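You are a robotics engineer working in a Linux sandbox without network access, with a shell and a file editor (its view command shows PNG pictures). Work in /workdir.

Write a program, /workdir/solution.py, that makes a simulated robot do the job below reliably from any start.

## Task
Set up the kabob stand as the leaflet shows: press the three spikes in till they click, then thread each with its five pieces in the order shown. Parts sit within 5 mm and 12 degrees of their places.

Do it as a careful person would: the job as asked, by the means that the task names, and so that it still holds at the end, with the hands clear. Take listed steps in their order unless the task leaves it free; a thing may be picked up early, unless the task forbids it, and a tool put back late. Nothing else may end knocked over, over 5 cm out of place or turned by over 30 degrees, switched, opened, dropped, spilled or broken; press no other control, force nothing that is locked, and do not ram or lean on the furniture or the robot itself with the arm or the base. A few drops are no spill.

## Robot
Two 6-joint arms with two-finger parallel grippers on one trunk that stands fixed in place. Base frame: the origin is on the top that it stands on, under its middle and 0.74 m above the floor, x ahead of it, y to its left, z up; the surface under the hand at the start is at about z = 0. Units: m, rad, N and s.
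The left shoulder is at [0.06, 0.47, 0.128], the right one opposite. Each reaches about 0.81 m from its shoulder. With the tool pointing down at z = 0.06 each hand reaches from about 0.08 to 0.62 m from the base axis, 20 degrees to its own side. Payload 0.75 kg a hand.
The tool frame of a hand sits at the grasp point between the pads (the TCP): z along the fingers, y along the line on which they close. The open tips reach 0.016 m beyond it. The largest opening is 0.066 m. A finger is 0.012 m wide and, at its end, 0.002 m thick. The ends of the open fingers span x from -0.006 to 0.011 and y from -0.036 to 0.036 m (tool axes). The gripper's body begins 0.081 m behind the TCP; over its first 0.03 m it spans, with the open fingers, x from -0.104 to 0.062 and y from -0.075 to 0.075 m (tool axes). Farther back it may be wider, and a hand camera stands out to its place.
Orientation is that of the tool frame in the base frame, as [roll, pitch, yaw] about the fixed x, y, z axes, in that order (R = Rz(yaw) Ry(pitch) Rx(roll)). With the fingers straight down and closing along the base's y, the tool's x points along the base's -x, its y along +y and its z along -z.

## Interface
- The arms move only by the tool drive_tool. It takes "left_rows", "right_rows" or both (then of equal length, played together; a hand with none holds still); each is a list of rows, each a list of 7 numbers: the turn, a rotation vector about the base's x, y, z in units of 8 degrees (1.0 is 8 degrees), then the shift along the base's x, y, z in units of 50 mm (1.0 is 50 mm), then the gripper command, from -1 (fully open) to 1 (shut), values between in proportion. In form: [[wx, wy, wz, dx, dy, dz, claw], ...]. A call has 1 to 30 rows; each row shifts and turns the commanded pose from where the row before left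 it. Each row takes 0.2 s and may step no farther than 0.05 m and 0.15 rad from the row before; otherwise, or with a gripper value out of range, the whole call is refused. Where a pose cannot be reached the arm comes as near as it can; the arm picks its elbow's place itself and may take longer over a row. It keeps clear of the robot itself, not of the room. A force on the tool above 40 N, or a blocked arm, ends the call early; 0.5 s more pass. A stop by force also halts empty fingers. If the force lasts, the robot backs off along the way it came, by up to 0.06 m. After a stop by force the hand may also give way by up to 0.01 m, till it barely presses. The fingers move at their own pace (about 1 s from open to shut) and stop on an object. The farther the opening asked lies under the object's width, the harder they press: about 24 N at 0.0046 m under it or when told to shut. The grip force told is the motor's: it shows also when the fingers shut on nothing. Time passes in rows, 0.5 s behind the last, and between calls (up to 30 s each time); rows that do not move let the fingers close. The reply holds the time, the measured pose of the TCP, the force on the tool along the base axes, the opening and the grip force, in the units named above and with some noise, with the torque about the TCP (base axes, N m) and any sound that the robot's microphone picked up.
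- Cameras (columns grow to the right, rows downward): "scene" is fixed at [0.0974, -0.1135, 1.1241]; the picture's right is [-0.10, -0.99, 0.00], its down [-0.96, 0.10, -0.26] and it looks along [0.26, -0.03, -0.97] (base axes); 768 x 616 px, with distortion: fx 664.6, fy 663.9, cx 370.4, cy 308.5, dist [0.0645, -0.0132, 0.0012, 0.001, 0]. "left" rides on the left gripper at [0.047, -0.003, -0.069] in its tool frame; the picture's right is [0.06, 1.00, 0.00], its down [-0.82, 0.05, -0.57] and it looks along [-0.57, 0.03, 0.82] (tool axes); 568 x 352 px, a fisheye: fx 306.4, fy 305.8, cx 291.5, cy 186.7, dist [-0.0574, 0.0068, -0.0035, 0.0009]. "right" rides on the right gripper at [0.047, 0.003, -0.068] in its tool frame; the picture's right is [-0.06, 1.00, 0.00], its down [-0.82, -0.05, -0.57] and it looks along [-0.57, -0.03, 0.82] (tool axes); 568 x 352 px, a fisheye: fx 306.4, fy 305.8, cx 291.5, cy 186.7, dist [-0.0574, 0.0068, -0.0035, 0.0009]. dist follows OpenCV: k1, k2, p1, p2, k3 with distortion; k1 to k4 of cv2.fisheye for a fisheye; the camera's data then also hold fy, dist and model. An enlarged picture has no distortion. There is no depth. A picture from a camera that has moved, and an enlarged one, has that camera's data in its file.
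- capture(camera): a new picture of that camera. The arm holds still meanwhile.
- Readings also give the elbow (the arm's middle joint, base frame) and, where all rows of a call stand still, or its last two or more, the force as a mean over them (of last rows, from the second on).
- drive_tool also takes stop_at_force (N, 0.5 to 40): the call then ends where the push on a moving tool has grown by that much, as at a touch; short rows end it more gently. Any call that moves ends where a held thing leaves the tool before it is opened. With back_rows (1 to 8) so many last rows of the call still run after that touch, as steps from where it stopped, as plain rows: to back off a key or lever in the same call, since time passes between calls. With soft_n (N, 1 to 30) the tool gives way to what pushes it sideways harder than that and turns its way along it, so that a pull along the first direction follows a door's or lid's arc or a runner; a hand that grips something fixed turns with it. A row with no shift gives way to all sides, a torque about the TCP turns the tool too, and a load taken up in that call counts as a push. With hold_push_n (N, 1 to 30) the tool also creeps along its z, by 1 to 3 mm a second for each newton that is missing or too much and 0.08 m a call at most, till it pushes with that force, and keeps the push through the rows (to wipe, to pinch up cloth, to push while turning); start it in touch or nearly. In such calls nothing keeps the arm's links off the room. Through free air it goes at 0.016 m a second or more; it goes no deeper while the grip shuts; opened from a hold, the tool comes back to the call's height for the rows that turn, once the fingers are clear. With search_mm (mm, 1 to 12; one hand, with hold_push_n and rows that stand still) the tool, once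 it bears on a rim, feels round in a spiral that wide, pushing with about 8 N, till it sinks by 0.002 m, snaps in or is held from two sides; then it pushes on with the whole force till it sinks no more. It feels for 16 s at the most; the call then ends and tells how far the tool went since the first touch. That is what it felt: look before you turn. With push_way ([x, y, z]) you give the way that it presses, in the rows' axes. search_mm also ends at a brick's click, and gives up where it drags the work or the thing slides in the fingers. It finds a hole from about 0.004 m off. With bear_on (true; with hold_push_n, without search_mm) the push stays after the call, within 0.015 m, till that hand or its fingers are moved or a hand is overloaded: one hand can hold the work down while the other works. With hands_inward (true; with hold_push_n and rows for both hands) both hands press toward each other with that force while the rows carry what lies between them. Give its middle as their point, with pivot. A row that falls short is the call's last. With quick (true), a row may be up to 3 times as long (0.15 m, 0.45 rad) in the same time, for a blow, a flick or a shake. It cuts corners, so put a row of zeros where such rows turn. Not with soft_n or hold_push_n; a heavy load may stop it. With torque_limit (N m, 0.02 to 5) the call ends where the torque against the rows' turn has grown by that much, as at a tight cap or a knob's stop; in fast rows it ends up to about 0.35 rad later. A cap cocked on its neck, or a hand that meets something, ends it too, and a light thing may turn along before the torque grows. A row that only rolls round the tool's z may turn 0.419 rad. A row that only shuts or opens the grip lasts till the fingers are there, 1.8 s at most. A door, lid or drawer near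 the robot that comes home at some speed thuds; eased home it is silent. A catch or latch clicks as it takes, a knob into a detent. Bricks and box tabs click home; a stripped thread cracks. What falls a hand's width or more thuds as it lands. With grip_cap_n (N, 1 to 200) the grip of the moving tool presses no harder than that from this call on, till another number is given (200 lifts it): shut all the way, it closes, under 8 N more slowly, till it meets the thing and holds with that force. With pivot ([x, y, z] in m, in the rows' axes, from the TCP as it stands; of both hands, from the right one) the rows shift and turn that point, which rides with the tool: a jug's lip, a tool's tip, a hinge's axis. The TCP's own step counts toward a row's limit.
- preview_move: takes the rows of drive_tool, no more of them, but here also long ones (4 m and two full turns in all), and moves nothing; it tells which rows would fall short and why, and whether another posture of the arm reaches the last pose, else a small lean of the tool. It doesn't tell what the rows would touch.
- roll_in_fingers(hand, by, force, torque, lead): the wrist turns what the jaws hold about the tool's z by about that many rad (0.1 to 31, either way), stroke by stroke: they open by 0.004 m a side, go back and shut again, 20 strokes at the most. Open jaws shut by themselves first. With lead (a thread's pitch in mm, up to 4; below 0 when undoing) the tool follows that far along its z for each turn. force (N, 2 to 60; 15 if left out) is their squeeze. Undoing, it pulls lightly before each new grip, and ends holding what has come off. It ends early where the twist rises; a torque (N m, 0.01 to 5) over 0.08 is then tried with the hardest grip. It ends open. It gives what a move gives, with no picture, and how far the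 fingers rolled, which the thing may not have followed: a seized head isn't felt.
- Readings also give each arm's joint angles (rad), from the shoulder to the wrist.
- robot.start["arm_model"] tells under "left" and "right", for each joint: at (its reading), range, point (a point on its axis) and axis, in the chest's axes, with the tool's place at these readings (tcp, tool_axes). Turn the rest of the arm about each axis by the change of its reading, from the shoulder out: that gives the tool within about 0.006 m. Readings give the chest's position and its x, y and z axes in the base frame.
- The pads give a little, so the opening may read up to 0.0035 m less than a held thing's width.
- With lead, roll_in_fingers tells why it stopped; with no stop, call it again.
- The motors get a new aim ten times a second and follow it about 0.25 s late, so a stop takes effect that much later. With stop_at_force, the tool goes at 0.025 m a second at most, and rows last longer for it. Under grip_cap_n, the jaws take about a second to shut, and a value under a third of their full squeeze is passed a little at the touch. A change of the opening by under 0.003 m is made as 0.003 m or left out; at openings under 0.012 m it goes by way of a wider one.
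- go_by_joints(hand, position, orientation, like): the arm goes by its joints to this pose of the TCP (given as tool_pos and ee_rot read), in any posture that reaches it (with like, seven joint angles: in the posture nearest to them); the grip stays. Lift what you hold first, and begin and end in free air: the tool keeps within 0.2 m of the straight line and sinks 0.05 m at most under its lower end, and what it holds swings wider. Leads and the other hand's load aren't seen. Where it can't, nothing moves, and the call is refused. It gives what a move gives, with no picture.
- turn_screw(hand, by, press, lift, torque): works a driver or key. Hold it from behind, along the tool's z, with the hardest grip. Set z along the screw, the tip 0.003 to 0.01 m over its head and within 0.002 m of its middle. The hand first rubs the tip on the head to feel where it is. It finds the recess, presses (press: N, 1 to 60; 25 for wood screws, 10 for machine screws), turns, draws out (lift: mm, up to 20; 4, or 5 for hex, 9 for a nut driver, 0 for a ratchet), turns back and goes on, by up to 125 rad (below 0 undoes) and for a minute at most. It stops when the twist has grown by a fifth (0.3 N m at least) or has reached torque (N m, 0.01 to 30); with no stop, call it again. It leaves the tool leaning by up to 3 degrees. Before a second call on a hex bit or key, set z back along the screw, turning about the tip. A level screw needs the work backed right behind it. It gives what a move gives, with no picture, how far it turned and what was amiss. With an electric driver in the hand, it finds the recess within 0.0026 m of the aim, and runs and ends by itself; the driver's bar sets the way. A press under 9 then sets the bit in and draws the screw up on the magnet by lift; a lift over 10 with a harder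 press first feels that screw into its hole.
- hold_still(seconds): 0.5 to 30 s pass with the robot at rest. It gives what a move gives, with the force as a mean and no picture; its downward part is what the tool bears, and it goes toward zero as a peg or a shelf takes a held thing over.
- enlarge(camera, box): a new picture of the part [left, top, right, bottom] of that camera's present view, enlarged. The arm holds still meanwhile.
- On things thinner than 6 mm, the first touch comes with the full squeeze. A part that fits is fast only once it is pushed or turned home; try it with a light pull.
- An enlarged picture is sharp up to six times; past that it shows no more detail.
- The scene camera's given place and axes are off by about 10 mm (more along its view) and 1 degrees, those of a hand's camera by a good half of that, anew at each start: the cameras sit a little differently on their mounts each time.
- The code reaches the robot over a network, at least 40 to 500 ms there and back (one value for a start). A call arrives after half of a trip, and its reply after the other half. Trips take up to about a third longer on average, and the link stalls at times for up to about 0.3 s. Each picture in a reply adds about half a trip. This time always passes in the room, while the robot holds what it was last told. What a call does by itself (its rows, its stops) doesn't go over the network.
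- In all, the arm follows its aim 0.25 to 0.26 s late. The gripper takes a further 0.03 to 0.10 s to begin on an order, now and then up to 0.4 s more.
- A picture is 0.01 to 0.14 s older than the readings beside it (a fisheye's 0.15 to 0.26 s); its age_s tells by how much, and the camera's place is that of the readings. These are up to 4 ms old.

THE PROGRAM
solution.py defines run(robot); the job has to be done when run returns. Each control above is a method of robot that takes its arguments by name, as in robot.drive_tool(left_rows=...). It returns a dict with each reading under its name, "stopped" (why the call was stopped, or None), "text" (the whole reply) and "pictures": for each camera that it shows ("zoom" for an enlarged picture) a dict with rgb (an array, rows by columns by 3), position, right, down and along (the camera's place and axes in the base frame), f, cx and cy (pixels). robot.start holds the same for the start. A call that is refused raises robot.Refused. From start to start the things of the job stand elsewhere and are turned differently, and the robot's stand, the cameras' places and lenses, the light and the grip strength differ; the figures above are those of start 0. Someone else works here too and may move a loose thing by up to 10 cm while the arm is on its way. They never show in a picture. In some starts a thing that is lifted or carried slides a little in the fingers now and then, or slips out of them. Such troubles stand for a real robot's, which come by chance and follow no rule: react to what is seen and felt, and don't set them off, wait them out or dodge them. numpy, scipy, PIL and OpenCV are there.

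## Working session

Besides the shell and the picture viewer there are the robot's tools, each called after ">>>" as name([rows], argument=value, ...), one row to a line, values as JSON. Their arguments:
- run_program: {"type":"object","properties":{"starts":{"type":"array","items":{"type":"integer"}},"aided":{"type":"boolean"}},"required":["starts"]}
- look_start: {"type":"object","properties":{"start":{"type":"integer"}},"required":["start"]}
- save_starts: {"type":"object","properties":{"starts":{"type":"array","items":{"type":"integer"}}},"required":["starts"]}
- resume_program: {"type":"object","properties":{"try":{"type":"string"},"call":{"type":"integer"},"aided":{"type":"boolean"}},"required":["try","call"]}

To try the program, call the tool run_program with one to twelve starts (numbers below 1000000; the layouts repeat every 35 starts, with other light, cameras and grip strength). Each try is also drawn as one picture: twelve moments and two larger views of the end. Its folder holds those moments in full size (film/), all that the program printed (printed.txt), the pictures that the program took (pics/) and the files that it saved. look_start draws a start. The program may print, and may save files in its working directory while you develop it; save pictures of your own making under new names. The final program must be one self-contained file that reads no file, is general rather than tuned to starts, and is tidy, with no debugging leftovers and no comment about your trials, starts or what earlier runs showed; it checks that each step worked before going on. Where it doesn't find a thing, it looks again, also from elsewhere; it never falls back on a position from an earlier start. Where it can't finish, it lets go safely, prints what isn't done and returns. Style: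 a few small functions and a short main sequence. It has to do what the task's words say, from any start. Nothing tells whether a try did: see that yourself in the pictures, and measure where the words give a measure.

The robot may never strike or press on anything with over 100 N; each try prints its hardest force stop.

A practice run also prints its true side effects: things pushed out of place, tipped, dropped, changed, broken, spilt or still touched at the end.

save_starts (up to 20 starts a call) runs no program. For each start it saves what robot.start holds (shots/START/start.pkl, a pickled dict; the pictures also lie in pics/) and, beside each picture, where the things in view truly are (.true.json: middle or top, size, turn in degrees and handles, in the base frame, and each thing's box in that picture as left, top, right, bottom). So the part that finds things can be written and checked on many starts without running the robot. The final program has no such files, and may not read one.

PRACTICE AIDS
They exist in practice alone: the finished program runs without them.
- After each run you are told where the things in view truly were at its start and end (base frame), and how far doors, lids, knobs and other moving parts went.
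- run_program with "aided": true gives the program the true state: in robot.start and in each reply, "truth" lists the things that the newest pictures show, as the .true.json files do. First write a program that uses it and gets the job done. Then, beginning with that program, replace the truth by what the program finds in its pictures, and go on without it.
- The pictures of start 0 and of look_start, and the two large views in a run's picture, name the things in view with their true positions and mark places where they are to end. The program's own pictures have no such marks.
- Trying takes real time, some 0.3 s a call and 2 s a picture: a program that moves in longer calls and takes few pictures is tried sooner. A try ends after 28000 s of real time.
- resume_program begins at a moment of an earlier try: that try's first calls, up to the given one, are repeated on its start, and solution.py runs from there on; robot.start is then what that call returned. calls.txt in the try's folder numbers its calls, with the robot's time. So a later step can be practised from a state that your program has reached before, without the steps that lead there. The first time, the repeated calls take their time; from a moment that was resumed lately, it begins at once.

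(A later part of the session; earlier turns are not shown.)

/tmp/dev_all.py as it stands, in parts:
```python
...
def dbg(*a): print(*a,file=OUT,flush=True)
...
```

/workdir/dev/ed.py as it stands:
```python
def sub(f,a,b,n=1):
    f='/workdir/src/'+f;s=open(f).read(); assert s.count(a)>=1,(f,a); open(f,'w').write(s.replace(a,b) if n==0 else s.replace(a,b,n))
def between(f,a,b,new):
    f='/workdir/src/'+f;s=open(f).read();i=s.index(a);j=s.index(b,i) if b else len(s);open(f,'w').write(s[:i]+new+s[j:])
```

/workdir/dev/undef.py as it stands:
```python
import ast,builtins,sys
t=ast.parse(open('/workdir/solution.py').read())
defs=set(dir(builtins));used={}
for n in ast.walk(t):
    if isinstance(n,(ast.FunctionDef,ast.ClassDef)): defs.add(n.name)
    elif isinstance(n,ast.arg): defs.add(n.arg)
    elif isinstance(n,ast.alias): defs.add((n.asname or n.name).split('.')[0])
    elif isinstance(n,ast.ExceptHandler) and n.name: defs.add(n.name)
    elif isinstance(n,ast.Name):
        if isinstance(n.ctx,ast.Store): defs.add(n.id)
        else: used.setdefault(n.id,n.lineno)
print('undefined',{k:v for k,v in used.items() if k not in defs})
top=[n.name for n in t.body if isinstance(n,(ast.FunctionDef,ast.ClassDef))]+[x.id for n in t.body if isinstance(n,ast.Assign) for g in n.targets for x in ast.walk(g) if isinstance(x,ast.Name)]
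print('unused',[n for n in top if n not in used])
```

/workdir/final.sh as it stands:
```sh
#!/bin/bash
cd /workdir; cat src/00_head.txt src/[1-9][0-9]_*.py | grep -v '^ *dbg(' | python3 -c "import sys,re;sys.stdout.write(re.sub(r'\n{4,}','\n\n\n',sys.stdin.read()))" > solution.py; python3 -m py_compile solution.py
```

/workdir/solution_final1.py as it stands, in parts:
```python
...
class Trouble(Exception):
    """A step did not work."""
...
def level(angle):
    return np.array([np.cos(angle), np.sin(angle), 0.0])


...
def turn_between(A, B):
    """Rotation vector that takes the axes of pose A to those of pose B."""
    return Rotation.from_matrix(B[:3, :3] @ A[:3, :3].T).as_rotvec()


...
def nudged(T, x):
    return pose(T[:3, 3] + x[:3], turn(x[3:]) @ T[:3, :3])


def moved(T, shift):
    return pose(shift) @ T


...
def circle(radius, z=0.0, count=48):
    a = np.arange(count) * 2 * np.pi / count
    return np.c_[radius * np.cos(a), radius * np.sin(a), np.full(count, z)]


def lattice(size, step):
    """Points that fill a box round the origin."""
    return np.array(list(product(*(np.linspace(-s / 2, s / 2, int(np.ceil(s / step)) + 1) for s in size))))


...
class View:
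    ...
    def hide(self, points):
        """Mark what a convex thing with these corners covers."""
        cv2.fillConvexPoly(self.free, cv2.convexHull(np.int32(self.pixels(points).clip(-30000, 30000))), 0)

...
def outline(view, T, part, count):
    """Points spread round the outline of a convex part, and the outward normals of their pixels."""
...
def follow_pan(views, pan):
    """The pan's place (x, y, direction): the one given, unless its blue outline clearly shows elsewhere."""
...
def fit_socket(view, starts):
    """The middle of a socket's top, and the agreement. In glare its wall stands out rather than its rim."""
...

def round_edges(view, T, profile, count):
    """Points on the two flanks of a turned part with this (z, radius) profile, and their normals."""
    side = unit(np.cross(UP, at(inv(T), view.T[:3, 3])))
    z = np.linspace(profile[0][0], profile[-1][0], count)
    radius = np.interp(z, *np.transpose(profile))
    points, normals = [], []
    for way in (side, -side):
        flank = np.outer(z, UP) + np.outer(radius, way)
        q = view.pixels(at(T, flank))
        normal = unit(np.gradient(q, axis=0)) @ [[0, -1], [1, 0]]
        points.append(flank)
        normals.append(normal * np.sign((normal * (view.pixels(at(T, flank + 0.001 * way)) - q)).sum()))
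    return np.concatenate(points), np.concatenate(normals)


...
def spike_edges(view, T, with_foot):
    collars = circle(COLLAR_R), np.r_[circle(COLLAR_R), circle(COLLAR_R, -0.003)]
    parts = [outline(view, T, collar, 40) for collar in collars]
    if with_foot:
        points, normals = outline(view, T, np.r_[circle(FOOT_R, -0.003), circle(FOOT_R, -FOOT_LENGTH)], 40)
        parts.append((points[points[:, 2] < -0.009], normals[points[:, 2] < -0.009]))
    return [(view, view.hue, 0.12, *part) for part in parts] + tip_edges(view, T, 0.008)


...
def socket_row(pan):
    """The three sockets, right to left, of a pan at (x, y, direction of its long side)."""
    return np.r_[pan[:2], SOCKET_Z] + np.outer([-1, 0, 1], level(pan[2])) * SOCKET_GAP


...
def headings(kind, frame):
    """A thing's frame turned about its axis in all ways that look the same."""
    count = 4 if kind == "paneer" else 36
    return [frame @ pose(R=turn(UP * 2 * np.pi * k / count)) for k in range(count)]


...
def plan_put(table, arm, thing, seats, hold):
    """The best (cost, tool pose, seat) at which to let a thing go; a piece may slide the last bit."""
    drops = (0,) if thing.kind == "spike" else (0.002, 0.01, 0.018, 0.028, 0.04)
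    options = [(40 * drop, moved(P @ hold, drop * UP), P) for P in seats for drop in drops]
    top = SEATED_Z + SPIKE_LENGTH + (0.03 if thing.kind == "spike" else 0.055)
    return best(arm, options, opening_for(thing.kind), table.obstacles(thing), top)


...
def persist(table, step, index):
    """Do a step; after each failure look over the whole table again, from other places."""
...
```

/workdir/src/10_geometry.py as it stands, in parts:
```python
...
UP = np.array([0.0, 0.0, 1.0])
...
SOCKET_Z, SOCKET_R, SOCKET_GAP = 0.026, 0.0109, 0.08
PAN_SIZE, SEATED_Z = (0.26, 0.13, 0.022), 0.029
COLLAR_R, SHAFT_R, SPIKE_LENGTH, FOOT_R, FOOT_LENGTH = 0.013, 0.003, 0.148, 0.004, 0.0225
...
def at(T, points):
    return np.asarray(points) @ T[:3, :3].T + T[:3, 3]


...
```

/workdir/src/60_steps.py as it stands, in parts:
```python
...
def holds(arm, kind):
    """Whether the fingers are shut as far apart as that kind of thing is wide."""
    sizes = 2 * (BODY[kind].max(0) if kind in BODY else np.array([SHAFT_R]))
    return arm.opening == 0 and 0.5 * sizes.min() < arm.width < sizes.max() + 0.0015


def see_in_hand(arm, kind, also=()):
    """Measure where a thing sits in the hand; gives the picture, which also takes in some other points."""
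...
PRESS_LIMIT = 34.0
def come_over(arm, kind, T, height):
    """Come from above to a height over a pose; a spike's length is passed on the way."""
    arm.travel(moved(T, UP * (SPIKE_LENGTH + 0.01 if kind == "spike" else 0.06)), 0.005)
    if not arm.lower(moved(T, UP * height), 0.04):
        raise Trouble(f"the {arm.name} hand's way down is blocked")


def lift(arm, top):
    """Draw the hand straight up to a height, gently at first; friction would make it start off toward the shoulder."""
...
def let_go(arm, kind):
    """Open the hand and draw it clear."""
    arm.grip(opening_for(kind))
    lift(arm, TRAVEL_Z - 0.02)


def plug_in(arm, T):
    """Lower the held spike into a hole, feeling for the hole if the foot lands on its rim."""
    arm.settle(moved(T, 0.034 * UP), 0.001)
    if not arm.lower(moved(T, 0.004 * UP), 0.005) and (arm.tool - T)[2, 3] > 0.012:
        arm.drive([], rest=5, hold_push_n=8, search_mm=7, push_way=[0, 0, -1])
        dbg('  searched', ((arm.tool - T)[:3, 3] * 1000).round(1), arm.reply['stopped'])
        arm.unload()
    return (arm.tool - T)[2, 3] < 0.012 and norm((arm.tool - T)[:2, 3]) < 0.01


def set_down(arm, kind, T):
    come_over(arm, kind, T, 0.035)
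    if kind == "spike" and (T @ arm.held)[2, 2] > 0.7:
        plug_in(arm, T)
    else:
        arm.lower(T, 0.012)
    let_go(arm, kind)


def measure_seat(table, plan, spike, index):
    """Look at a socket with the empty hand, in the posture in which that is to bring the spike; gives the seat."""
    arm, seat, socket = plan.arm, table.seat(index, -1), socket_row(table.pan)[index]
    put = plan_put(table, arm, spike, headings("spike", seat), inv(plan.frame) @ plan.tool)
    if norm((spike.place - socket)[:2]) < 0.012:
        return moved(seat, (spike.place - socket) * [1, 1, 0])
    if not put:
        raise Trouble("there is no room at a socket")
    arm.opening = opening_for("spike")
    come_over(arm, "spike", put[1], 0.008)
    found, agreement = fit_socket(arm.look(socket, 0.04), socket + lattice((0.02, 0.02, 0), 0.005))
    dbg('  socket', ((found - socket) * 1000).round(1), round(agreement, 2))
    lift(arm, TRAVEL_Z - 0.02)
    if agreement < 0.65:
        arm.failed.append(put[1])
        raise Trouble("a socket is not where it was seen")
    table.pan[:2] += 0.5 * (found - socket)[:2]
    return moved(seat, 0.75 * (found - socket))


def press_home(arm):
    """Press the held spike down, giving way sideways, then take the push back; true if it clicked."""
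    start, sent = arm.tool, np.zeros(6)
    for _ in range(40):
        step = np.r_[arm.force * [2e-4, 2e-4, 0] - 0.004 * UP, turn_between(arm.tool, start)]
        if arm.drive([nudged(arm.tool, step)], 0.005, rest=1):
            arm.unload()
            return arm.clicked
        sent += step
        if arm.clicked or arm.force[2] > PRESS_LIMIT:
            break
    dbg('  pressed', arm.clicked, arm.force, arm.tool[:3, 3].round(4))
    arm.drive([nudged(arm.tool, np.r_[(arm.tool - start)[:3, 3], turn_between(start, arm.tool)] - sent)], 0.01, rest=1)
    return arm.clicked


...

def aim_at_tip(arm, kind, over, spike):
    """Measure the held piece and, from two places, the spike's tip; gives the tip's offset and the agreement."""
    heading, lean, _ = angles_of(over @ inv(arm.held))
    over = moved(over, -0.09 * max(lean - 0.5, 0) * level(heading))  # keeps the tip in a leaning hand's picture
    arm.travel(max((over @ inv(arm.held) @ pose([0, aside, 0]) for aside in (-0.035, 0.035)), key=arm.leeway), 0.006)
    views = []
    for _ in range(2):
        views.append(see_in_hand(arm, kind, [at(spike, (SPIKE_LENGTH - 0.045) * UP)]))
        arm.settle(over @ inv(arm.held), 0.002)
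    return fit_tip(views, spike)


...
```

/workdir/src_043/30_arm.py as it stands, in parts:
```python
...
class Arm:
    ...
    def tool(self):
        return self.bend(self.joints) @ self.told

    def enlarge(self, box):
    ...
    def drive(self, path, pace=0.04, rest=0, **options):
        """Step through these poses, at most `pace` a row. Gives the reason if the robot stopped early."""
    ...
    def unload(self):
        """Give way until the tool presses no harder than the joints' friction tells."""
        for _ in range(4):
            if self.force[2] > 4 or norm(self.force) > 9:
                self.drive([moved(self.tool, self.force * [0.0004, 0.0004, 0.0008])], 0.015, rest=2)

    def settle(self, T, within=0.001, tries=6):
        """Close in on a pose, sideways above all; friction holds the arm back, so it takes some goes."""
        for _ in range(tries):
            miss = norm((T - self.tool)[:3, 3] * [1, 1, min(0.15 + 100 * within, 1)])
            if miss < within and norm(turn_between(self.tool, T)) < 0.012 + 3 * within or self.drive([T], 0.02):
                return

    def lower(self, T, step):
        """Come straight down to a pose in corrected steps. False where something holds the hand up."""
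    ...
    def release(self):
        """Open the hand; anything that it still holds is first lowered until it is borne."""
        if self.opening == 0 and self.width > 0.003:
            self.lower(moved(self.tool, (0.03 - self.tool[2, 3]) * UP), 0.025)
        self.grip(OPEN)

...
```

View /tmp/m.png

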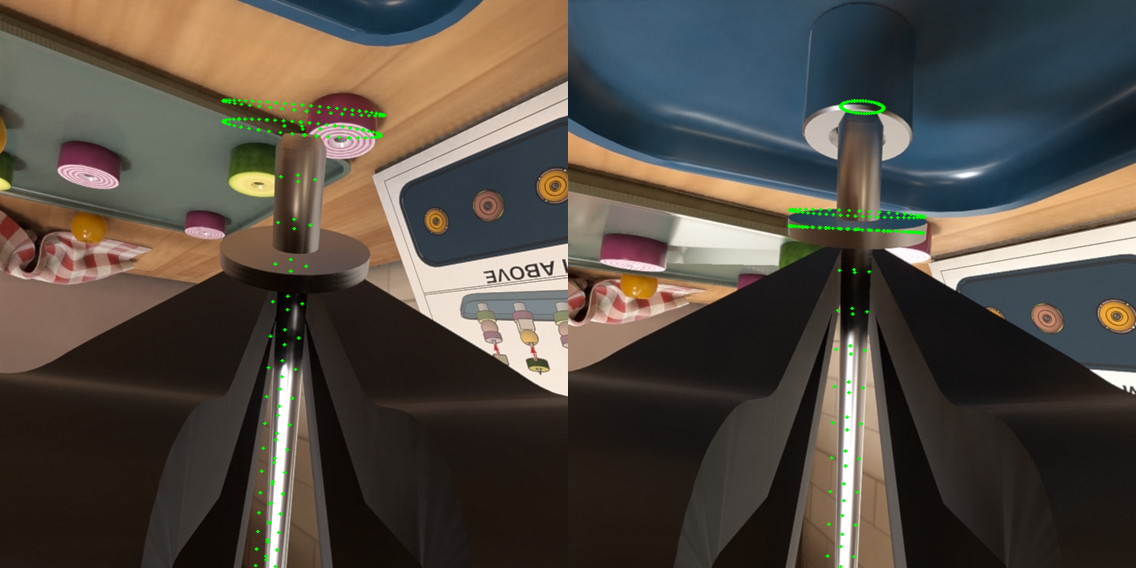

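```bash
cd /workdir && cp -r src src_final1 && cat dev/ed.py && python3 - <<'P'
import sys;sys.path.insert(0,'dev')
s=open('src/60_steps.py').read()
def rep(a,b):
    global s
    assert s.count(a)==1,a
    s=s.replace(a,b)
rep("0.5 * sizes.min() < arm.width","0.5 * sizes.min() - 0.002 < arm.width")
a=s.index("def plug_in(arm, T):");b=s.index("def measure_seat(")
s=s[:a]+'''def plug_in(arm, T):
    """Lower the held spike into a hole; true unless it stops short."""
    arm.settle(moved(T, 0.034 * UP), 0.001)
    return arm.lower(moved(T, 0.004 * UP), 0.005) or (arm.tool - T)[2, 3] < 0.01


def set_down(arm, kind, T):
    come_over(arm, kind, T, 0.035)
    if kind != "spike" or (T @ arm.held)[2, 2] < 0.7:
        arm.lower(T, 0.012)
    elif not plug_in(arm, T):
        arm.drive([], rest=5, hold_push_n=8, search_mm=7, push_way=[0, 0, -1])
        arm.unload()
    let_go(arm, kind)


'''+s[b:]
a=s.index("def press_home(arm):");b=s.index("def aim_at_tip(")
s=s[:a]+'''def enter_socket(arm, seat):
    """Get the held spike's foot into a socket. Where it stops short, a picture tells if it is in or where to aim."""
    for _ in range(3):
        if plug_in(arm, seat @ inv(arm.held)):
            return True
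        socket = at(seat, (SOCKET_Z - SEATED_Z) * UP)
        view = see_in_hand(arm, "spike", [socket - 0.01 * UP])
        foot = at(arm.tool @ arm.held, np.r_[circle(FOOT_R + 0.0005), circle(FOOT_R + 0.0005, -FOOT_LENGTH)])
        view.hide(foot)
        found, agreement = fit_socket(view, socket + lattice((0.02, 0.02, 0), 0.005))
        miss = found - foot[48:].mean(0)
        dbg('  short', (miss * 1000).round(1), ((found - socket) * 1000).round(1), round(agreement, 2))
        if agreement < 0.65:
            break
        if norm(miss[:2]) < 0.003 < miss[2]:
            return True
        seat = moved(seat, found - socket)
        lift(arm, arm.tool[2, 3] + 0.025)
    return False


def press(arm, bottom):
    """Press the held spike down, giving way sideways, till it clicks or the tool is at a height; true if so."""
    start, sent, arm.clicked = arm.tool, np.zeros(6), False
    for _ in range(40):
        if arm.clicked or arm.tool[2, 3] < bottom or arm.force[2] > PRESS_LIMIT or norm((arm.tool - start)[:2, 3]) > 0.008:
            break
        step = np.r_[arm.force * [2e-4, 2e-4, 0] - 0.004 * UP, turn_between(arm.tool, start)]
        if arm.drive([nudged(arm.tool, step)], 0.005, rest=1):
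            arm.unload()
            return arm.clicked
        sent += step
    done = arm.clicked or arm.tool[2, 3] < bottom
    dbg('  pressed', done, arm.force, ((arm.tool - start)[:3, 3] * 1000).round(1))
    arm.drive([nudged(arm.tool, np.r_[(arm.tool - start)[:3, 3], turn_between(start, arm.tool)] - sent)], 0.01, rest=1)
    return done or arm.clicked


def stand_spike(table, arm, spike, seat, for_good):
    """Stand the held spike in a socket and, if it is to stay, press it home; a further go comes from another side."""
    for _ in range(5):
        put = plan_put(table, arm, spike, headings("spike", seat), inv(arm.held))
        if not put:
            break
        come_over(arm, "spike", put[1], 0.06)
        see_in_hand(arm, "spike")
        if follow_pan([arm.enlarge([74, 0, 494, 250])], table.pan) is not table.pan:
            raise Trouble("the pan has moved")
        if enter_socket(arm, put[2]) and press(arm, 0 if for_good else (put[2] @ inv(arm.held))[2, 3] + 0.01):
            return let_go(arm, "spike")
        arm.failed.append(put[1])
        lift(arm, put[1][2, 3] + 0.08)
        see_in_hand(arm, "spike")
    raise Trouble("the spike does not get into its socket")


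'''+s[b:]
open('src/60_steps.py','w').write(s)
s=open('src/30_arm.py').read()
rep("self.opening == 0 and self.width > 0.003","self.opening == 0 and self.width > 0.001")
open('src/30_arm.py','w').write(s)
P
cat > dev/offaim.py <<'P'
def build(table):
    rack = np.mean([spike.place for spike in table.spikes], 0)
    for index in np.argsort(-norm(socket_row(table.pan) - rack, axis=1)):
        persist(table, add_spike, index)
_ms=measure_seat
def measure_seat(table,plan,spike,index):
    seat=_ms(table,plan,spike,index);rng=np.random.default_rng(int(plan.arm.reply['t']*10))
    off=rng.uniform(.002,.007)*level(rng.uniform(0,7));dbg('  OFF',(off*1000).round(1))
    return moved(seat,off)
P
./mk.sh dev/offaim.py; python3 dev/undef.py
```

```text
def sub(f,a,b,n=1):
    f='/workdir/src/'+f;s=open(f).read(); assert s.count(a)>=1,(f,a); open(f,'w').write(s.replace(a,b) if n==0 else s.replace(a,b,n))
def between(f,a,b,new):
    f='/workdir/src/'+f;s=open(f).read();i=s.index(a);j=s.index(b,i) if b else len(s);open(f,'w').write(s[:i]+new+s[j:])
undefined {}
unused ['st', 'restore_table']
```

>>> run_program(starts=[1269,1186,1237,1240,1163,1151,1241,1232], aided=true)

```text
start 1269: the program ran to its end; ended at 700 s after 469 calls; force stops 0; side effects: none; picture: runs/051_start1269/film.png
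truly, at the start (base frame, m): iron drip pan middle [0.398, -0.058, 0.013], turned -79.0 degrees; zucchini wheel middle [0.488, -0.313, 0.014], turned -97.0 degrees; beef meatball middle [0.597, 0.184, 0.016], turned -166.0 degrees; red onion wheel middle [0.504, -0.245, 0.009], turned 125.0 degrees; paneer cube middle [0.402, 0.37, 0.025], turned 157.0 degrees; yellow tomato middle [0.148, -0.278, 0.015], turned 13.0 degrees; red onion wheel middle [0.39, -0.385, 0.013], turned -88.0 degrees; paneer cube middle [0.272, -0.009, 0.013], turned -107.0 degrees; yellow tomato middle [0.325, -0.362, 0.019], turned -141.0 degrees; zucchini wheel middle [0.251, -0.538, 0.01], turned -149.0 degrees; beef meatball middle [0.397, 0.256, 0.028], turned -90.0 degrees; zucchini wheel middle [0.322, -0.434, 0.014], turned -89.0 degrees; beef meatball middle [0.569, 0.374, 0.016], turned 54.0 degrees; red onion wheel middle [0.503, -0.459, 0.013], turned 151.0 degrees; paneer cube middle [0.261, -0.068, 0.013], turned 116.0 degrees; yellow tomato middle [0.407, -0.548, 0.015], turned -166.0 degrees
truly, at the end (base frame, m): iron drip pan middle [0.398, -0.058, 0.013], turned -79.0 degrees; zucchini wheel middle [0.488, -0.313, 0.014], turned -97.0 degrees; beef meatball middle [0.597, 0.184, 0.016], turned -166.0 degrees; red onion wheel middle [0.504, -0.245, 0.009], turned 125.0 degrees; paneer cube middle [0.399, 0.372, 0.025], turned 157.0 degrees; yellow tomato middle [0.148, -0.278, 0.015], turned 13.0 degrees; red onion wheel middle [0.39, -0.385, 0.013], turned -88.0 degrees; paneer cube middle [0.272, -0.009, 0.013], turned -107.0 degrees; yellow tomato middle [0.325, -0.362, 0.019], turned -141.0 degrees; zucchini wheel middle [0.251, -0.538, 0.01], turned -149.0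 degrees; beef meatball middle [0.393, 0.258, 0.028], turned -90.0 degrees; zucchini wheel middle [0.322, -0.434, 0.014], turned -89.0 degrees; beef meatball middle [0.569, 0.374, 0.016], turned 54.0 degrees; red onion wheel middle [0.503, -0.459, 0.013], turned 151.0 degrees; paneer cube middle [0.261, -0.068, 0.013], turned 116.0 degrees; yellow tomato middle [0.407, -0.548, 0.015], turned -166.0 degrees
done: three spikes clicked in, five pieces seen seated on each

start 1186: the program ran to its end; ended at 701 s after 483 calls; force stops 0; side effects: none; picture: runs/051_start1186/film.png
truly, at the start (base frame, m): iron drip pan middle [0.351, -0.147, 0.013], turned -76.0 degrees; zucchini wheel middle [0.434, -0.439, 0.014], turned -100.0 degrees; beef meatball middle [0.539, 0.23, 0.016], turned -43.0 degrees; red onion wheel middle [0.276, -0.434, 0.013], turned 13.0 degrees; paneer cube middle [0.199, -0.014, 0.013], turned -147.0 degrees; yellow tomato middle [0.189, -0.238, 0.015], turned 35.0 degrees; red onion wheel middle [0.332, -0.506, 0.013], turned -91.0 degrees; paneer cube middle [0.167, 0.298, 0.015], turned -137.0 degrees; yellow tomato middle [0.18, -0.393, 0.015], turned -62.0 degrees; zucchini wheel middle [0.54, -0.594, 0.01], turned 64.0 degrees; beef meatball middle [0.358, 0.173, 0.028], turned -86.0 degrees; zucchini wheel middle [0.4, -0.576, 0.014], turned -169.0 degrees; beef meatball middle [0.259, 0.243, 0.028], turned -66.0 degrees; red onion wheel middle [0.394, -0.496, 0.013], turned -98.0 degrees; paneer cube middle [0.27, 0.139, 0.025], turned -72.0 degrees; yellow tomato middle [0.283, -0.585, 0.019], turned -115.0 degrees
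truly, at the end (base frame, m): iron drip pan middle [0.35, -0.147, 0.013], turned -76.0 degrees; zucchini wheel middle [0.434, -0.439, 0.014], turned -100.0 degrees; beef meatball middle [0.539, 0.23, 0.016], turned -43.0 degrees; red onion wheel middle [0.276, -0.434, 0.013], turned 13.0 degrees; paneer cube middle [0.199, -0.014, 0.013], turned -147.0 degrees; yellow tomato middle [0.189, -0.238, 0.015], turned 35.0 degrees; red onion wheel middle [0.332, -0.506, 0.013], turned -91.0 degrees; paneer cube middle [0.167, 0.298, 0.015], turned -137.0 degrees; yellow tomato middle [0.18, -0.393, 0.015], turned -62.0 degrees; zucchini wheel middle [0.54, -0.594, 0.01], turned 64.0 degrees; beef meatball middle [0.357, 0.174, 0.028], turned -85.0 degrees; zucchini wheel middle [0.4, -0.576, 0.014], turned -169.0 degrees; beef meatball middle [0.257, 0.244, 0.028], turned -65.0 degrees; red onion wheel middle [0.394, -0.496, 0.013], turned -98.0 degrees; paneer cube middle [0.268, 0.139, 0.025], turned -72.0 degrees; yellow tomato middle [0.283, -0.585, 0.019], turned -115.0 degrees
done: three spikes clicked in, five pieces seen seated on each

start 1237: the program ran to its end; ended at 773 s after 465 calls; force stops 0; side effects: none; picture: runs/051_start1237/film.png
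truly, at the start (base frame, m): iron drip pan middle [0.329, -0.172, 0.013], turned -89.0 degrees; zucchini wheel middle [0.438, -0.413, 0.014], turned -97.0 degrees; beef meatball middle [0.278, 0.002, 0.016], turned 23.0 degrees; red onion wheel middle [0.451, -0.293, 0.009], turned 84.0 degrees; paneer cube middle [0.202, 0.153, 0.025], turned 60.0 degrees; yellow tomato middle [0.535, -0.56, 0.015], turned 33.0 degrees; red onion wheel middle [0.34, -0.485, 0.013], turned -88.0 degrees; paneer cube middle [0.29, 0.202, 0.025], turned -172.0 degrees; yellow tomato middle [0.106, -0.632, 0.015], turned 167.0 degrees; zucchini wheel middle [0.455, -0.213, 0.01], turned -138.0 degrees; beef meatball middle [0.366, 0.154, 0.028], turned -87.0 degrees; zucchini wheel middle [0.604, -0.47, 0.01], turned -81.0 degrees; beef meatball middle [0.36, 0.221, 0.028], turned 66.0 degrees; red onion wheel middle [0.154, -0.344, 0.009], turned -15.0 degrees; paneer cube middle [0.247, 0.309, 0.013], turned 109.0 degrees; yellow tomato middle [0.178, -0.222, 0.015], turned 149.0 degrees
truly, at the end (base frame, m): iron drip pan middle [0.329, -0.172, 0.013], turned -89.0 degrees; zucchini wheel middle [0.438, -0.413, 0.014], turned -97.0 degrees; beef meatball middle [0.278, 0.002, 0.016], turned 23.0 degrees; red onion wheel middle [0.451, -0.293, 0.009], turned 84.0 degrees; paneer cube middle [0.202, 0.153, 0.025], turned 60.0 degrees; yellow tomato middle [0.535, -0.56, 0.015], turned 33.0 degrees; red onion wheel middle [0.34, -0.485, 0.013], turned -88.0 degrees; paneer cube middle [0.289, 0.202, 0.025], turned -173.0 degrees; yellow tomato middle [0.106, -0.632, 0.015], turned 167.0 degrees; zucchini wheel middle [0.455, -0.213, 0.01], turned -138.0 degrees; beef meatball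 middle [0.366, 0.153, 0.028], turned -88.0 degrees; zucchini wheel middle [0.604, -0.47, 0.01], turned -81.0 degrees; beef meatball middle [0.36, 0.22, 0.028], turned 66.0 degrees; red onion wheel middle [0.154, -0.344, 0.009], turned -15.0 degrees; paneer cube middle [0.247, 0.309, 0.013], turned 109.0 degrees; yellow tomato middle [0.178, -0.222, 0.015], turned 149.0 degrees
done: three spikes clicked in, five pieces seen seated on each

start 1240: the program ran to its end; ended at 621 s after 451 calls; force stops 0; side effects: none; picture: runs/051_start1240/film.png
truly, at the start (base frame, m): iron drip pan middle [0.334, -0.048, 0.013], turned -90.0 degrees; zucchini wheel middle [0.438, -0.313, 0.014], turned -97.0 degrees; beef meatball middle [0.44, 0.117, 0.016], turned -98.0 degrees; red onion wheel middle [0.276, -0.239, 0.009], turned 157.0 degrees; paneer cube middle [0.177, 0.312, 0.018], turned 10.0 degrees; yellow tomato middle [0.377, -0.22, 0.015], turned 127.0 degrees; red onion wheel middle [0.34, -0.385, 0.013], turned -88.0 degrees; paneer cube middle [0.236, 0.211, 0.025], turned 86.0 degrees; yellow tomato middle [0.374, -0.446, 0.019], turned -52.0 degrees; zucchini wheel middle [0.359, -0.544, 0.01], turned -54.0 degrees; beef meatball middle [0.362, 0.261, 0.028], turned -92.0 degrees; zucchini wheel middle [0.619, -0.45, 0.01], turned 152.0 degrees; beef meatball middle [0.331, 0.1, 0.016], turned 157.0 degrees; red onion wheel middle [0.127, -0.21, 0.009], turned -42.0 degrees; paneer cube middle [0.534, 0.255, 0.013], turned -75.0 degrees; yellow tomato middle [0.563, -0.373, 0.015], turned -153.0 degrees
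truly, at the end (base frame, m): iron drip pan middle [0.334, -0.048, 0.013], turned -90.0 degrees; zucchini wheel middle [0.438, -0.313, 0.014], turned -97.0 degrees; beef meatball middle [0.44, 0.117, 0.016], turned -98.0 degrees; red onion wheel middle [0.276, -0.239, 0.009], turned 157.0 degrees; paneer cube middle [0.176, 0.312, 0.018], turned 10.0 degrees; yellow tomato middle [0.377, -0.22, 0.015], turned 127.0 degrees; red onion wheel middle [0.34, -0.385, 0.013], turned -88.0 degrees; paneer cube middle [0.235, 0.211, 0.025], turned 86.0 degrees; yellow tomato middle [0.374, -0.446, 0.019], turned -52.0 degrees; zucchini wheel middle [0.359, -0.544, 0.01], turned -54.0 degrees; beef meatball middle [0.361, 0.261, 0.028], turned -92.0 degrees; zucchini wheel middle [0.619, -0.45, 0.01], turned 152.0 degrees; beef meatball middle [0.331, 0.1, 0.016], turned 157.0 degrees; red onion wheel middle [0.127, -0.21, 0.009], turned -42.0 degrees; paneer cube middle [0.534, 0.255, 0.013], turned -75.0 degrees; yellow tomato middle [0.563, -0.373, 0.015], turned -153.0 degrees
done: three spikes clicked in, five pieces seen seated on each

start 1163: the program ran to its end; ended at 560 s after 455 calls; force stops 0; side effects: none; picture: runs/051_start1163/film.png
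truly, at the start (base frame, m): iron drip pan middle [0.324, -0.17, 0.013], turned -90.0 degrees; zucchini wheel middle [0.427, -0.402, 0.014], turned -94.0 degrees; beef meatball middle [0.45, -0.018, 0.018], turned 104.0 degrees; red onion wheel middle [0.466, -0.257, 0.009], turned -171.0 degrees; paneer cube middle [0.174, 0.218, 0.018], turned 59.0 degrees; yellow tomato middle [0.328, -0.612, 0.015], turned 175.0 degrees; red onion wheel middle [0.332, -0.478, 0.013], turned -85.0 degrees; paneer cube middle [0.333, 0.252, 0.019], turned -68.0 degrees; yellow tomato middle [0.27, -0.577, 0.019], turned -59.0 degrees; zucchini wheel middle [0.506, -0.574, 0.01], turned -20.0 degrees; beef meatball middle [0.359, 0.119, 0.028], turned -91.0 degrees; zucchini wheel middle [0.096, -0.184, 0.01], turned -154.0 degrees; beef meatball middle [0.192, -0.061, 0.016], turned 102.0 degrees; red onion wheel middle [0.339, -0.417, 0.013], turned 155.0 degrees; paneer cube middle [0.223, 0.286, 0.013], turned 174.0 degrees; yellow tomato middle [0.424, -0.637, 0.015], turned 87.0 degrees
truly, at the end (base frame, m): iron drip pan middle [0.324, -0.17, 0.013], turned -90.0 degrees; zucchini wheel middle [0.427, -0.402, 0.014], turned -94.0 degrees; beef meatball middle [0.448, -0.017, 0.016], turned 109.0 degrees; red onion wheel middle [0.466, -0.257, 0.009], turned -171.0 degrees; paneer cube middle [0.172, 0.219, 0.019], turned 59.0 degrees; yellow tomato middle [0.328, -0.612, 0.015], turned 175.0 degrees; red onion wheel middle [0.332, -0.478, 0.013], turned -85.0 degrees; paneer cube middle [0.332, 0.253, 0.019], turned -70.0 degrees; yellow tomato middle [0.27, -0.577, 0.019], turned -59.0 degrees; zucchini wheel middle [0.506, -0.574, 0.01], turned -20.0 degrees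; beef meatball middle [0.356, 0.121, 0.028], turned -90.0 degrees; zucchini wheel middle [0.096, -0.184, 0.01], turned -154.0 degrees; beef meatball middle [0.192, -0.061, 0.016], turned 102.0 degrees; red onion wheel middle [0.339, -0.417, 0.013], turned 155.0 degrees; paneer cube middle [0.223, 0.286, 0.013], turned 174.0 degrees; yellow tomato middle [0.424, -0.637, 0.015], turned 87.0 degrees
done: three spikes clicked in, five pieces seen seated on each

start 1151: the program ran to its end; ended at 630 s after 472 calls; force stops 0; side effects: none; picture: runs/051_start1151/film.png
truly, at the start (base frame, m): iron drip pan middle [0.351, -0.148, 0.013], turned -76.0 degrees; zucchini wheel middle [0.434, -0.439, 0.014], turned -100.0 degrees; beef meatball middle [0.539, 0.23, 0.016], turned -43.0 degrees; red onion wheel middle [0.276, -0.435, 0.013], turned 13.0 degrees; paneer cube middle [0.199, -0.014, 0.013], turned -147.0 degrees; yellow tomato middle [0.189, -0.238, 0.015], turned 35.0 degrees; red onion wheel middle [0.332, -0.506, 0.013], turned -91.0 degrees; paneer cube middle [0.167, 0.298, 0.015], turned -137.0 degrees; yellow tomato middle [0.179, -0.393, 0.015], turned -62.0 degrees; zucchini wheel middle [0.54, -0.594, 0.01], turned 64.0 degrees; beef meatball middle [0.358, 0.173, 0.028], turned -86.0 degrees; zucchini wheel middle [0.399, -0.576, 0.014], turned -169.0 degrees; beef meatball middle [0.26, 0.243, 0.028], turned -66.0 degrees; red onion wheel middle [0.394, -0.496, 0.013], turned -98.0 degrees; paneer cube middle [0.27, 0.139, 0.025], turned -72.0 degrees; yellow tomato middle [0.283, -0.585, 0.019], turned -115.0 degrees
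truly, at the end (base frame, m): iron drip pan middle [0.351, -0.148, 0.013], turned -76.0 degrees; zucchini wheel middle [0.434, -0.439, 0.014], turned -100.0 degrees; beef meatball middle [0.539, 0.23, 0.016], turned -43.0 degrees; red onion wheel middle [0.276, -0.435, 0.013], turned 13.0 degrees; paneer cube middle [0.199, -0.014, 0.013], turned -147.0 degrees; yellow tomato middle [0.189, -0.238, 0.015], turned 35.0 degrees; red onion wheel middle [0.332, -0.506, 0.013], turned -91.0 degrees; paneer cube middle [0.167, 0.298, 0.015], turned -137.0 degrees; yellow tomato middle [0.179, -0.393, 0.015], turned -62.0 degrees; zucchini wheel middle [0.54, -0.594, 0.01], turned 64.0 degrees; beef meatball middle [0.357, 0.174, 0.028], turned -85.0 degrees; zucchini wheel middle [0.399, -0.576, 0.014], turned -169.0 degrees; beef meatball middle [0.258, 0.244, 0.028], turned -65.0 degrees; red onion wheel middle [0.394, -0.496, 0.013], turned -98.0 degrees; paneer cube middle [0.269, 0.139, 0.025], turned -72.0 degrees; yellow tomato middle [0.283, -0.585, 0.019], turned -115.0 degrees
done: three spikes clicked in, five pieces seen seated on each

start 1241: the program ran to its end; ended at 731 s after 469 calls; force stops 0; side effects: none; picture: runs/051_start1241/film.png
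truly, at the start (base frame, m): iron drip pan middle [0.312, -0.066, 0.013], turned -90.0 degrees; zucchini wheel middle [0.438, -0.313, 0.014], turned -97.0 degrees; beef meatball middle [0.182, 0.309, 0.028], turned 57.0 degrees; red onion wheel middle [0.28, -0.307, 0.013], turned 21.0 degrees; paneer cube middle [0.179, 0.152, 0.025], turned -78.0 degrees; yellow tomato middle [0.457, -0.132, 0.015], turned 70.0 degrees; red onion wheel middle [0.34, -0.385, 0.013], turned -88.0 degrees; paneer cube middle [0.533, 0.199, 0.013], turned 21.0 degrees; yellow tomato middle [0.446, -0.539, 0.015], turned 28.0 degrees; zucchini wheel middle [0.287, -0.53, 0.01], turned 46.0 degrees; beef meatball middle [0.329, 0.261, 0.028], turned -90.0 degrees; zucchini wheel middle [0.573, -0.398, 0.01], turned -172.0 degrees; beef meatball middle [0.283, 0.123, 0.016], turned 60.0 degrees; red onion wheel middle [0.439, -0.232, 0.009], turned 94.0 degrees; paneer cube middle [0.528, 0.28, 0.013], turned -73.0 degrees; yellow tomato middle [0.153, -0.221, 0.015], turned 82.0 degrees
truly, at the end (base frame, m): iron drip pan middle [0.312, -0.066, 0.013], turned -90.0 degrees; zucchini wheel middle [0.438, -0.313, 0.014], turned -97.0 degrees; beef meatball middle [0.18, 0.31, 0.028], turned 57.0 degrees; red onion wheel middle [0.28, -0.307, 0.013], turned 21.0 degrees; paneer cube middle [0.177, 0.153, 0.025], turned -78.0 degrees; yellow tomato middle [0.457, -0.132, 0.015], turned 70.0 degrees; red onion wheel middle [0.34, -0.385, 0.013], turned -88.0 degrees; paneer cube middle [0.533, 0.199, 0.013], turned 21.0 degrees; yellow tomato middle [0.446, -0.539, 0.015], turned 28.0 degrees; zucchini wheel middle [0.287, -0.53, 0.01], turned 46.0 degrees; beef meatball middle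 [0.327, 0.262, 0.028], turned -89.0 degrees; zucchini wheel middle [0.573, -0.398, 0.01], turned -172.0 degrees; beef meatball middle [0.283, 0.123, 0.016], turned 60.0 degrees; red onion wheel middle [0.439, -0.232, 0.009], turned 94.0 degrees; paneer cube middle [0.528, 0.28, 0.013], turned -73.0 degrees; yellow tomato middle [0.153, -0.221, 0.015], turned 82.0 degrees
done: three spikes clicked in, five pieces seen seated on each

start 1232: the program ran to its end; ended at 733 s after 470 calls; force stops 0; side effects: none; picture: runs/051_start1232/film.png
truly, at the start (base frame, m): iron drip pan middle [0.374, 0.08, 0.013], turned -90.0 degrees; zucchini wheel middle [0.488, -0.163, 0.014], turned -97.0 degrees; beef meatball middle [0.322, 0.552, 0.016], turned 116.0 degrees; red onion wheel middle [0.606, -0.218, 0.009], turned 144.0 degrees; paneer cube middle [0.229, 0.21, 0.013], turned -131.0 degrees; yellow tomato middle [0.216, 0.129, 0.015], turned -9.0 degrees; red onion wheel middle [0.39, -0.235, 0.013], turned -88.0 degrees; paneer cube middle [0.431, 0.544, 0.013], turned -55.0 degrees; yellow tomato middle [0.13, -0.137, 0.015], turned -45.0 degrees; zucchini wheel middle [0.252, -0.045, 0.01], turned -11.0 degrees; beef meatball middle [0.409, 0.382, 0.028], turned -91.0 degrees; zucchini wheel middle [0.671, -0.316, 0.01], turned -8.0 degrees; beef meatball middle [0.487, 0.001, 0.016], turned 142.0 degrees; red onion wheel middle [0.486, -0.265, 0.013], turned 48.0 degrees; paneer cube middle [0.505, 0.18, 0.013], turned 64.0 degrees; yellow tomato middle [0.203, -0.112, 0.015], turned 111.0 degrees
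truly, at the end (base frame, m): iron drip pan middle [0.374, 0.08, 0.013], turned -90.0 degrees; zucchini wheel middle [0.488, -0.163, 0.014], turned -97.0 degrees; beef meatball middle [0.322, 0.552, 0.016], turned 116.0 degrees; red onion wheel middle [0.606, -0.218, 0.009], turned 144.0 degrees; paneer cube middle [0.229, 0.21, 0.013], turned -131.0 degrees; yellow tomato middle [0.216, 0.129, 0.015], turned -9.0 degrees; red onion wheel middle [0.39, -0.235, 0.013], turned -88.0 degrees; paneer cube middle [0.431, 0.544, 0.013], turned -55.0 degrees; yellow tomato middle [0.13, -0.137, 0.015], turned -45.0 degrees; zucchini wheel middle [0.252, -0.045, 0.01], turned -11.0 degrees; beef meatball middle [0.407, 0.382, 0.028], turned -90.0 degrees; zucchini wheel middle [0.671, -0.316, 0.01], turned -8.0 degrees; beef meatball middle [0.487, 0.001, 0.016], turned 142.0 degrees; red onion wheel middle [0.486, -0.265, 0.013], turned 48.0 degrees; paneer cube middle [0.505, 0.18, 0.013], turned 64.0 degrees; yellow tomato middle [0.203, -0.112, 0.015], turned 111.0 degrees
done: three spikes clicked in, five pieces seen seated on each
```

```bash
cd /workdir && cat > dev/ins.sh <<'P'
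for f in runs/$1_*/log.txt; do echo -n "== ${f:14:4}"; grep -E "^  (OFF|short|pressed)|^>>|^SPIKE" $f | grep -v ">> done" | sed -e 's/^SPIKE.*/@/; s/  */ /g; s/\[ /[/g; s/pressed //' | tr -d '\n' | tr '@' '\n' | cut -c1-300; echo; done
P
bash dev/ins.sh 051
```

```text
== 1151
 OFF [6.6 -0.6 0. ] short [-2.7 2. 1. ] [-6. 0.6 0.2] 0.98 True [-7.2 -3.7 20.1] [0.5 0.3 -6.5]
 OFF [-5.4 -3.7 0. ] short [4.9 3.9 0.4] [4.8 3.3 -0.1] 0.93 True [-2.2 4.2 19.3] [0.6 -0.5 -7. ]
 OFF [2.4 2.1 0. ] True [-3.5 3.7 16.2] [0.4 -0.6 -5.3]

== 1163
 OFF [1.2 1.9 0. ] True [-4.3 -0.9 15. ] [-0.2 -1.3 -4. ]
 OFF [5.4 1.4 0. ] short [-4.6 -1.3 0.7] [-4.6 -1.9 -0.3] 1.0 True [-1.5 2. 20.3] [-0.8 -0.4 -6.5]
 OFF [-0.1 -2.9 0. ] short [0.7 4.8 0.1] [1.2 4.5 -0.3] 1.0 True [-3.5 7.3 17.5] [-0.3 -0.3 -4.5]

== 1186
 OFF [4.4 0.6 0. ] short [-3.5 1.3 1.1] [-4.2 -0. 0.2] 0.94 True [-7.6 -5.9 23. ] [0.3 -0.1 -5.9]
 OFF [3.3 0.3 0. ] short [-4.1 0.8 1. ] [-3.8 -0.5 0.5] 1.0 short [0.1 -0.3 5.5] [0.2 -0.3 -0.4] 1.0 True [-2.9 5.2 18. ] [-0.2 0.5 -13.8]
 OFF [-1.2 2.6 0. ] True [-3.7 9.8 24.1] [0.1 -2.1 -4.4]

== 1232
 OFF [6.4 1.2 0. ] short [-4.2 0.3 0.1] [-5.8 0.3 0.3] 0.95 short [2.8 -0.7 1.3] [0.9 -0.4 -0.5] 0.93 short [1.4 -0.7 4.1] [-0.3 0.2 0.3] 0.92 True [-4. 6.5 19.5] [-0.1 0.3 -14.4]
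 OFF [-2.6 -5.2 0. ] short [5.7 5.5 -0.1] [4.2 6.8 -0.5] 0.89 True [-5.6 6.7 17.8] [-0.7 0.2 -4. ]
 OFF [1.2 5. 0. ] short [2. -4.8 -0.3] [-0.1 -3.9 -0.4] 0.92 True [-11.2 10. 19. ] [-0.9 -0. -4.4]

== 1237
 OFF [3.1 6. 0. ] short [-0. -4.9 0.3] [-2.6 -6.6 0.3] 0.8 True [-5.1 -5.4 14.8] [-0.4 0.2 -4.4]
 OFF [1.9 3.6 0. ] True [-3. 3.7 17.2] [0.3 -1.1 -4.9]
 OFF [1.8 3.6 0. ] short [-2.1 -4.6 0.9] [-1.7 -4.1 0. ] 0.97 True [-5.7 9.4 20.4] [-0.1 0.3 -3.7]

== 1240
 OFF [2.4 0.4 0. ] short [-0.3 -2.1 4.5] [-2.5 -1.6 -0.5] 0.9 True [-3.4 6.3 16.1] [-0.1 -0.1 -14.4]
 OFF [3.2 -5.9 0. ] short [-4. 6.2 0.6] [-3.8 6.5 0.4] 0.95 True [-6. 9.6 18.9] [0.4 0.5 -5. ]
 OFF [4.1 -4.8 0. ] short [-2.5 7.8 0.9] [-2.7 7.9 0.4] 0.88 True [-5.4 7. 18.1] [0.3 0.1 -4.9]

== 1241
 OFF [-6.2 -0.6 0. ] short [5.1 1.1 1. ] [5.5 1.4 0.8] 0.92 True [-4.8 7.9 16.8] [-0.6 -0.5 -3.5]
 OFF [5.7 2.7 0. ] short [-4.9 -3.4 0.7] [-5.9 -2.7 0.1] 0.99 True [-5. 8.9 19.2] [0.2 -1.1 -3.4]
 OFF [-0.6 6.9 0. ] short [-0.4 -8.1 -0.5] [-0.8 -8.1 -0.4] 0.74 True [-3.7 5.5 17.3] [-0.7 0.4 -5.9]

== 1269
 OFF [5.4 2.3 0. ] short [-4.7 -3.6 0.9] [-4.8 -2.8 -0.1] 0.9 True [-1.8 2.7 19. ] [-0.8 0.1 -4.1]
 OFF [-5.3 2.9 0. ] short [7. -2.4 1.2] [5.4 -2.8 0.5] 0.95 True [-3.7 4.3 17.8] [0.1 -0.2 -3.9]
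 OFF [-1.2 2.6 0. ] True [-3.5 5.8 20.7] [1.7 -1.5 -6.2]
```

```bash
cd /workdir && grep -l -E "spike has left|spike is lost|no arm can bring|close on the spike" runs/*/printed.txt | while read f; do echo "$f: $(grep -E "spike has left|spike is lost|no arm can bring|close on the spike|^done|^stopped" $f | cut -c1-34 | uniq -c | tr -s ' ' | tr '\n' '|')"; done | cut -c6-260; echo; grep -l -E "^SPIKE (0 [12]|2 [01]|1 [02])" runs/0[34]*/log.txt | cut -c6-18 | tr '\n' ' '; echo; ls -d runs/0[2-5]*/ | wc -l
```

```text
022_start0/printed.txt:  1 the fingers did not close on the s|
036_start1133/printed.txt:  1 a spike is lost|
039_start1194/printed.txt:  5 a spike is lost; looking again| 1 stopped: a spike is lost|
041_start1237/printed.txt:  1 the spike has left its place in th| 7 no arm can bring a spike to the pa|
045_start1269/printed.txt:  1 the spike has left its place in th| 10 no arm can bring a spike to the pa| 1 stopped: no arm can bring a spike |

040_start1227 040_start1235 040_start1237 041_start1247 
112
```

```bash
cd /workdir && python3 - <<'P'
import sys;sys.path.insert(0,'dev')
from ed import *
sub('25_spike.py','''def round_edges(''','''FOOT = np.r_[circle(FOOT_R, -0.003), circle(FOOT_R, -FOOT_LENGTH)]


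def round_edges(''')
sub('25_spike.py','outline(view, T, np.r_[circle(FOOT_R, -0.003), circle(FOOT_R, -FOOT_LENGTH)], 40)','outline(view, T, FOOT, 40)')
between('60_steps.py','def enter_socket(','def stand_spike(','''def enter_socket(arm, seat):
    """Get the held spike's foot into a socket. Where it stops short, a picture tells if it is in or where to aim."""
    for _ in range(3):
        if plug_in(arm, seat @ inv(arm.held)):
            return True
        socket = at(seat, (SOCKET_Z - SEATED_Z) * UP)
        view = see_in_hand(arm, "spike", [socket - 0.01 * UP])
        view.hide(at(arm.tool @ arm.held, FOOT * [1.12, 1.12, 1]))
        found, agreement = fit_socket(view, socket + lattice((0.02, 0.02, 0), 0.005))
        *aside, depth = found - at(arm.tool @ arm.held, -FOOT_LENGTH * UP)
        dbg('  short', (np.r_[aside, depth] * 1000).round(1), ((found - socket) * 1000).round(1), round(agreement, 2))
        if agreement < 0.65:
            break
        if depth > 0.003 and norm(aside) < 0.003:
            return True
        seat = moved(seat, found - socket)
        lift(arm, arm.tool[2, 3] + 0.025)
    return False


def press(arm, bottom):
    """Press the held spike down, giving way sideways; true if it clicked or the tool got down to a height."""
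    start, sent, arm.clicked = arm.tool, np.zeros(6), False
    for _ in range(40):
        slipped_off = norm((arm.tool - start)[:2, 3]) > 0.008
        if arm.clicked or arm.tool[2, 3] < bottom or arm.force[2] > PRESS_LIMIT or slipped_off:
            break
        step = np.r_[arm.force * [2e-4, 2e-4, 0] - 0.004 * UP, turn_between(arm.tool, start)]
        if arm.drive([nudged(arm.tool, step)], 0.005, rest=1):
            arm.unload()
            return arm.clicked
        sent += step
    down, gone = arm.tool[2, 3] < bottom, np.r_[(arm.tool - start)[:3, 3], turn_between(start, arm.tool)]
    dbg('  pressed', down or arm.clicked, arm.force, (gone[:3] * 1000).round(1))
    arm.drive([nudged(arm.tool, gone - sent)], 0.01, rest=1)  # takes the push back
    return arm.clicked or down


''')
P
./mk.sh && python3 dev/undef.py; ./final.sh; awk 'length>120' solution.py | wc -l; grep -c -E "dbg|pickle|open\(" solution.py; diff solution_final1.py solution.py | grep -c '^[<>]'; cp solution.py solution_final2.py; md5sum solution.py
```

```text
undefined {}
unused ['st', 'restore_table']
0
0
61
ad48cb8a487402328085fd2faa6dd383  solution.py
```

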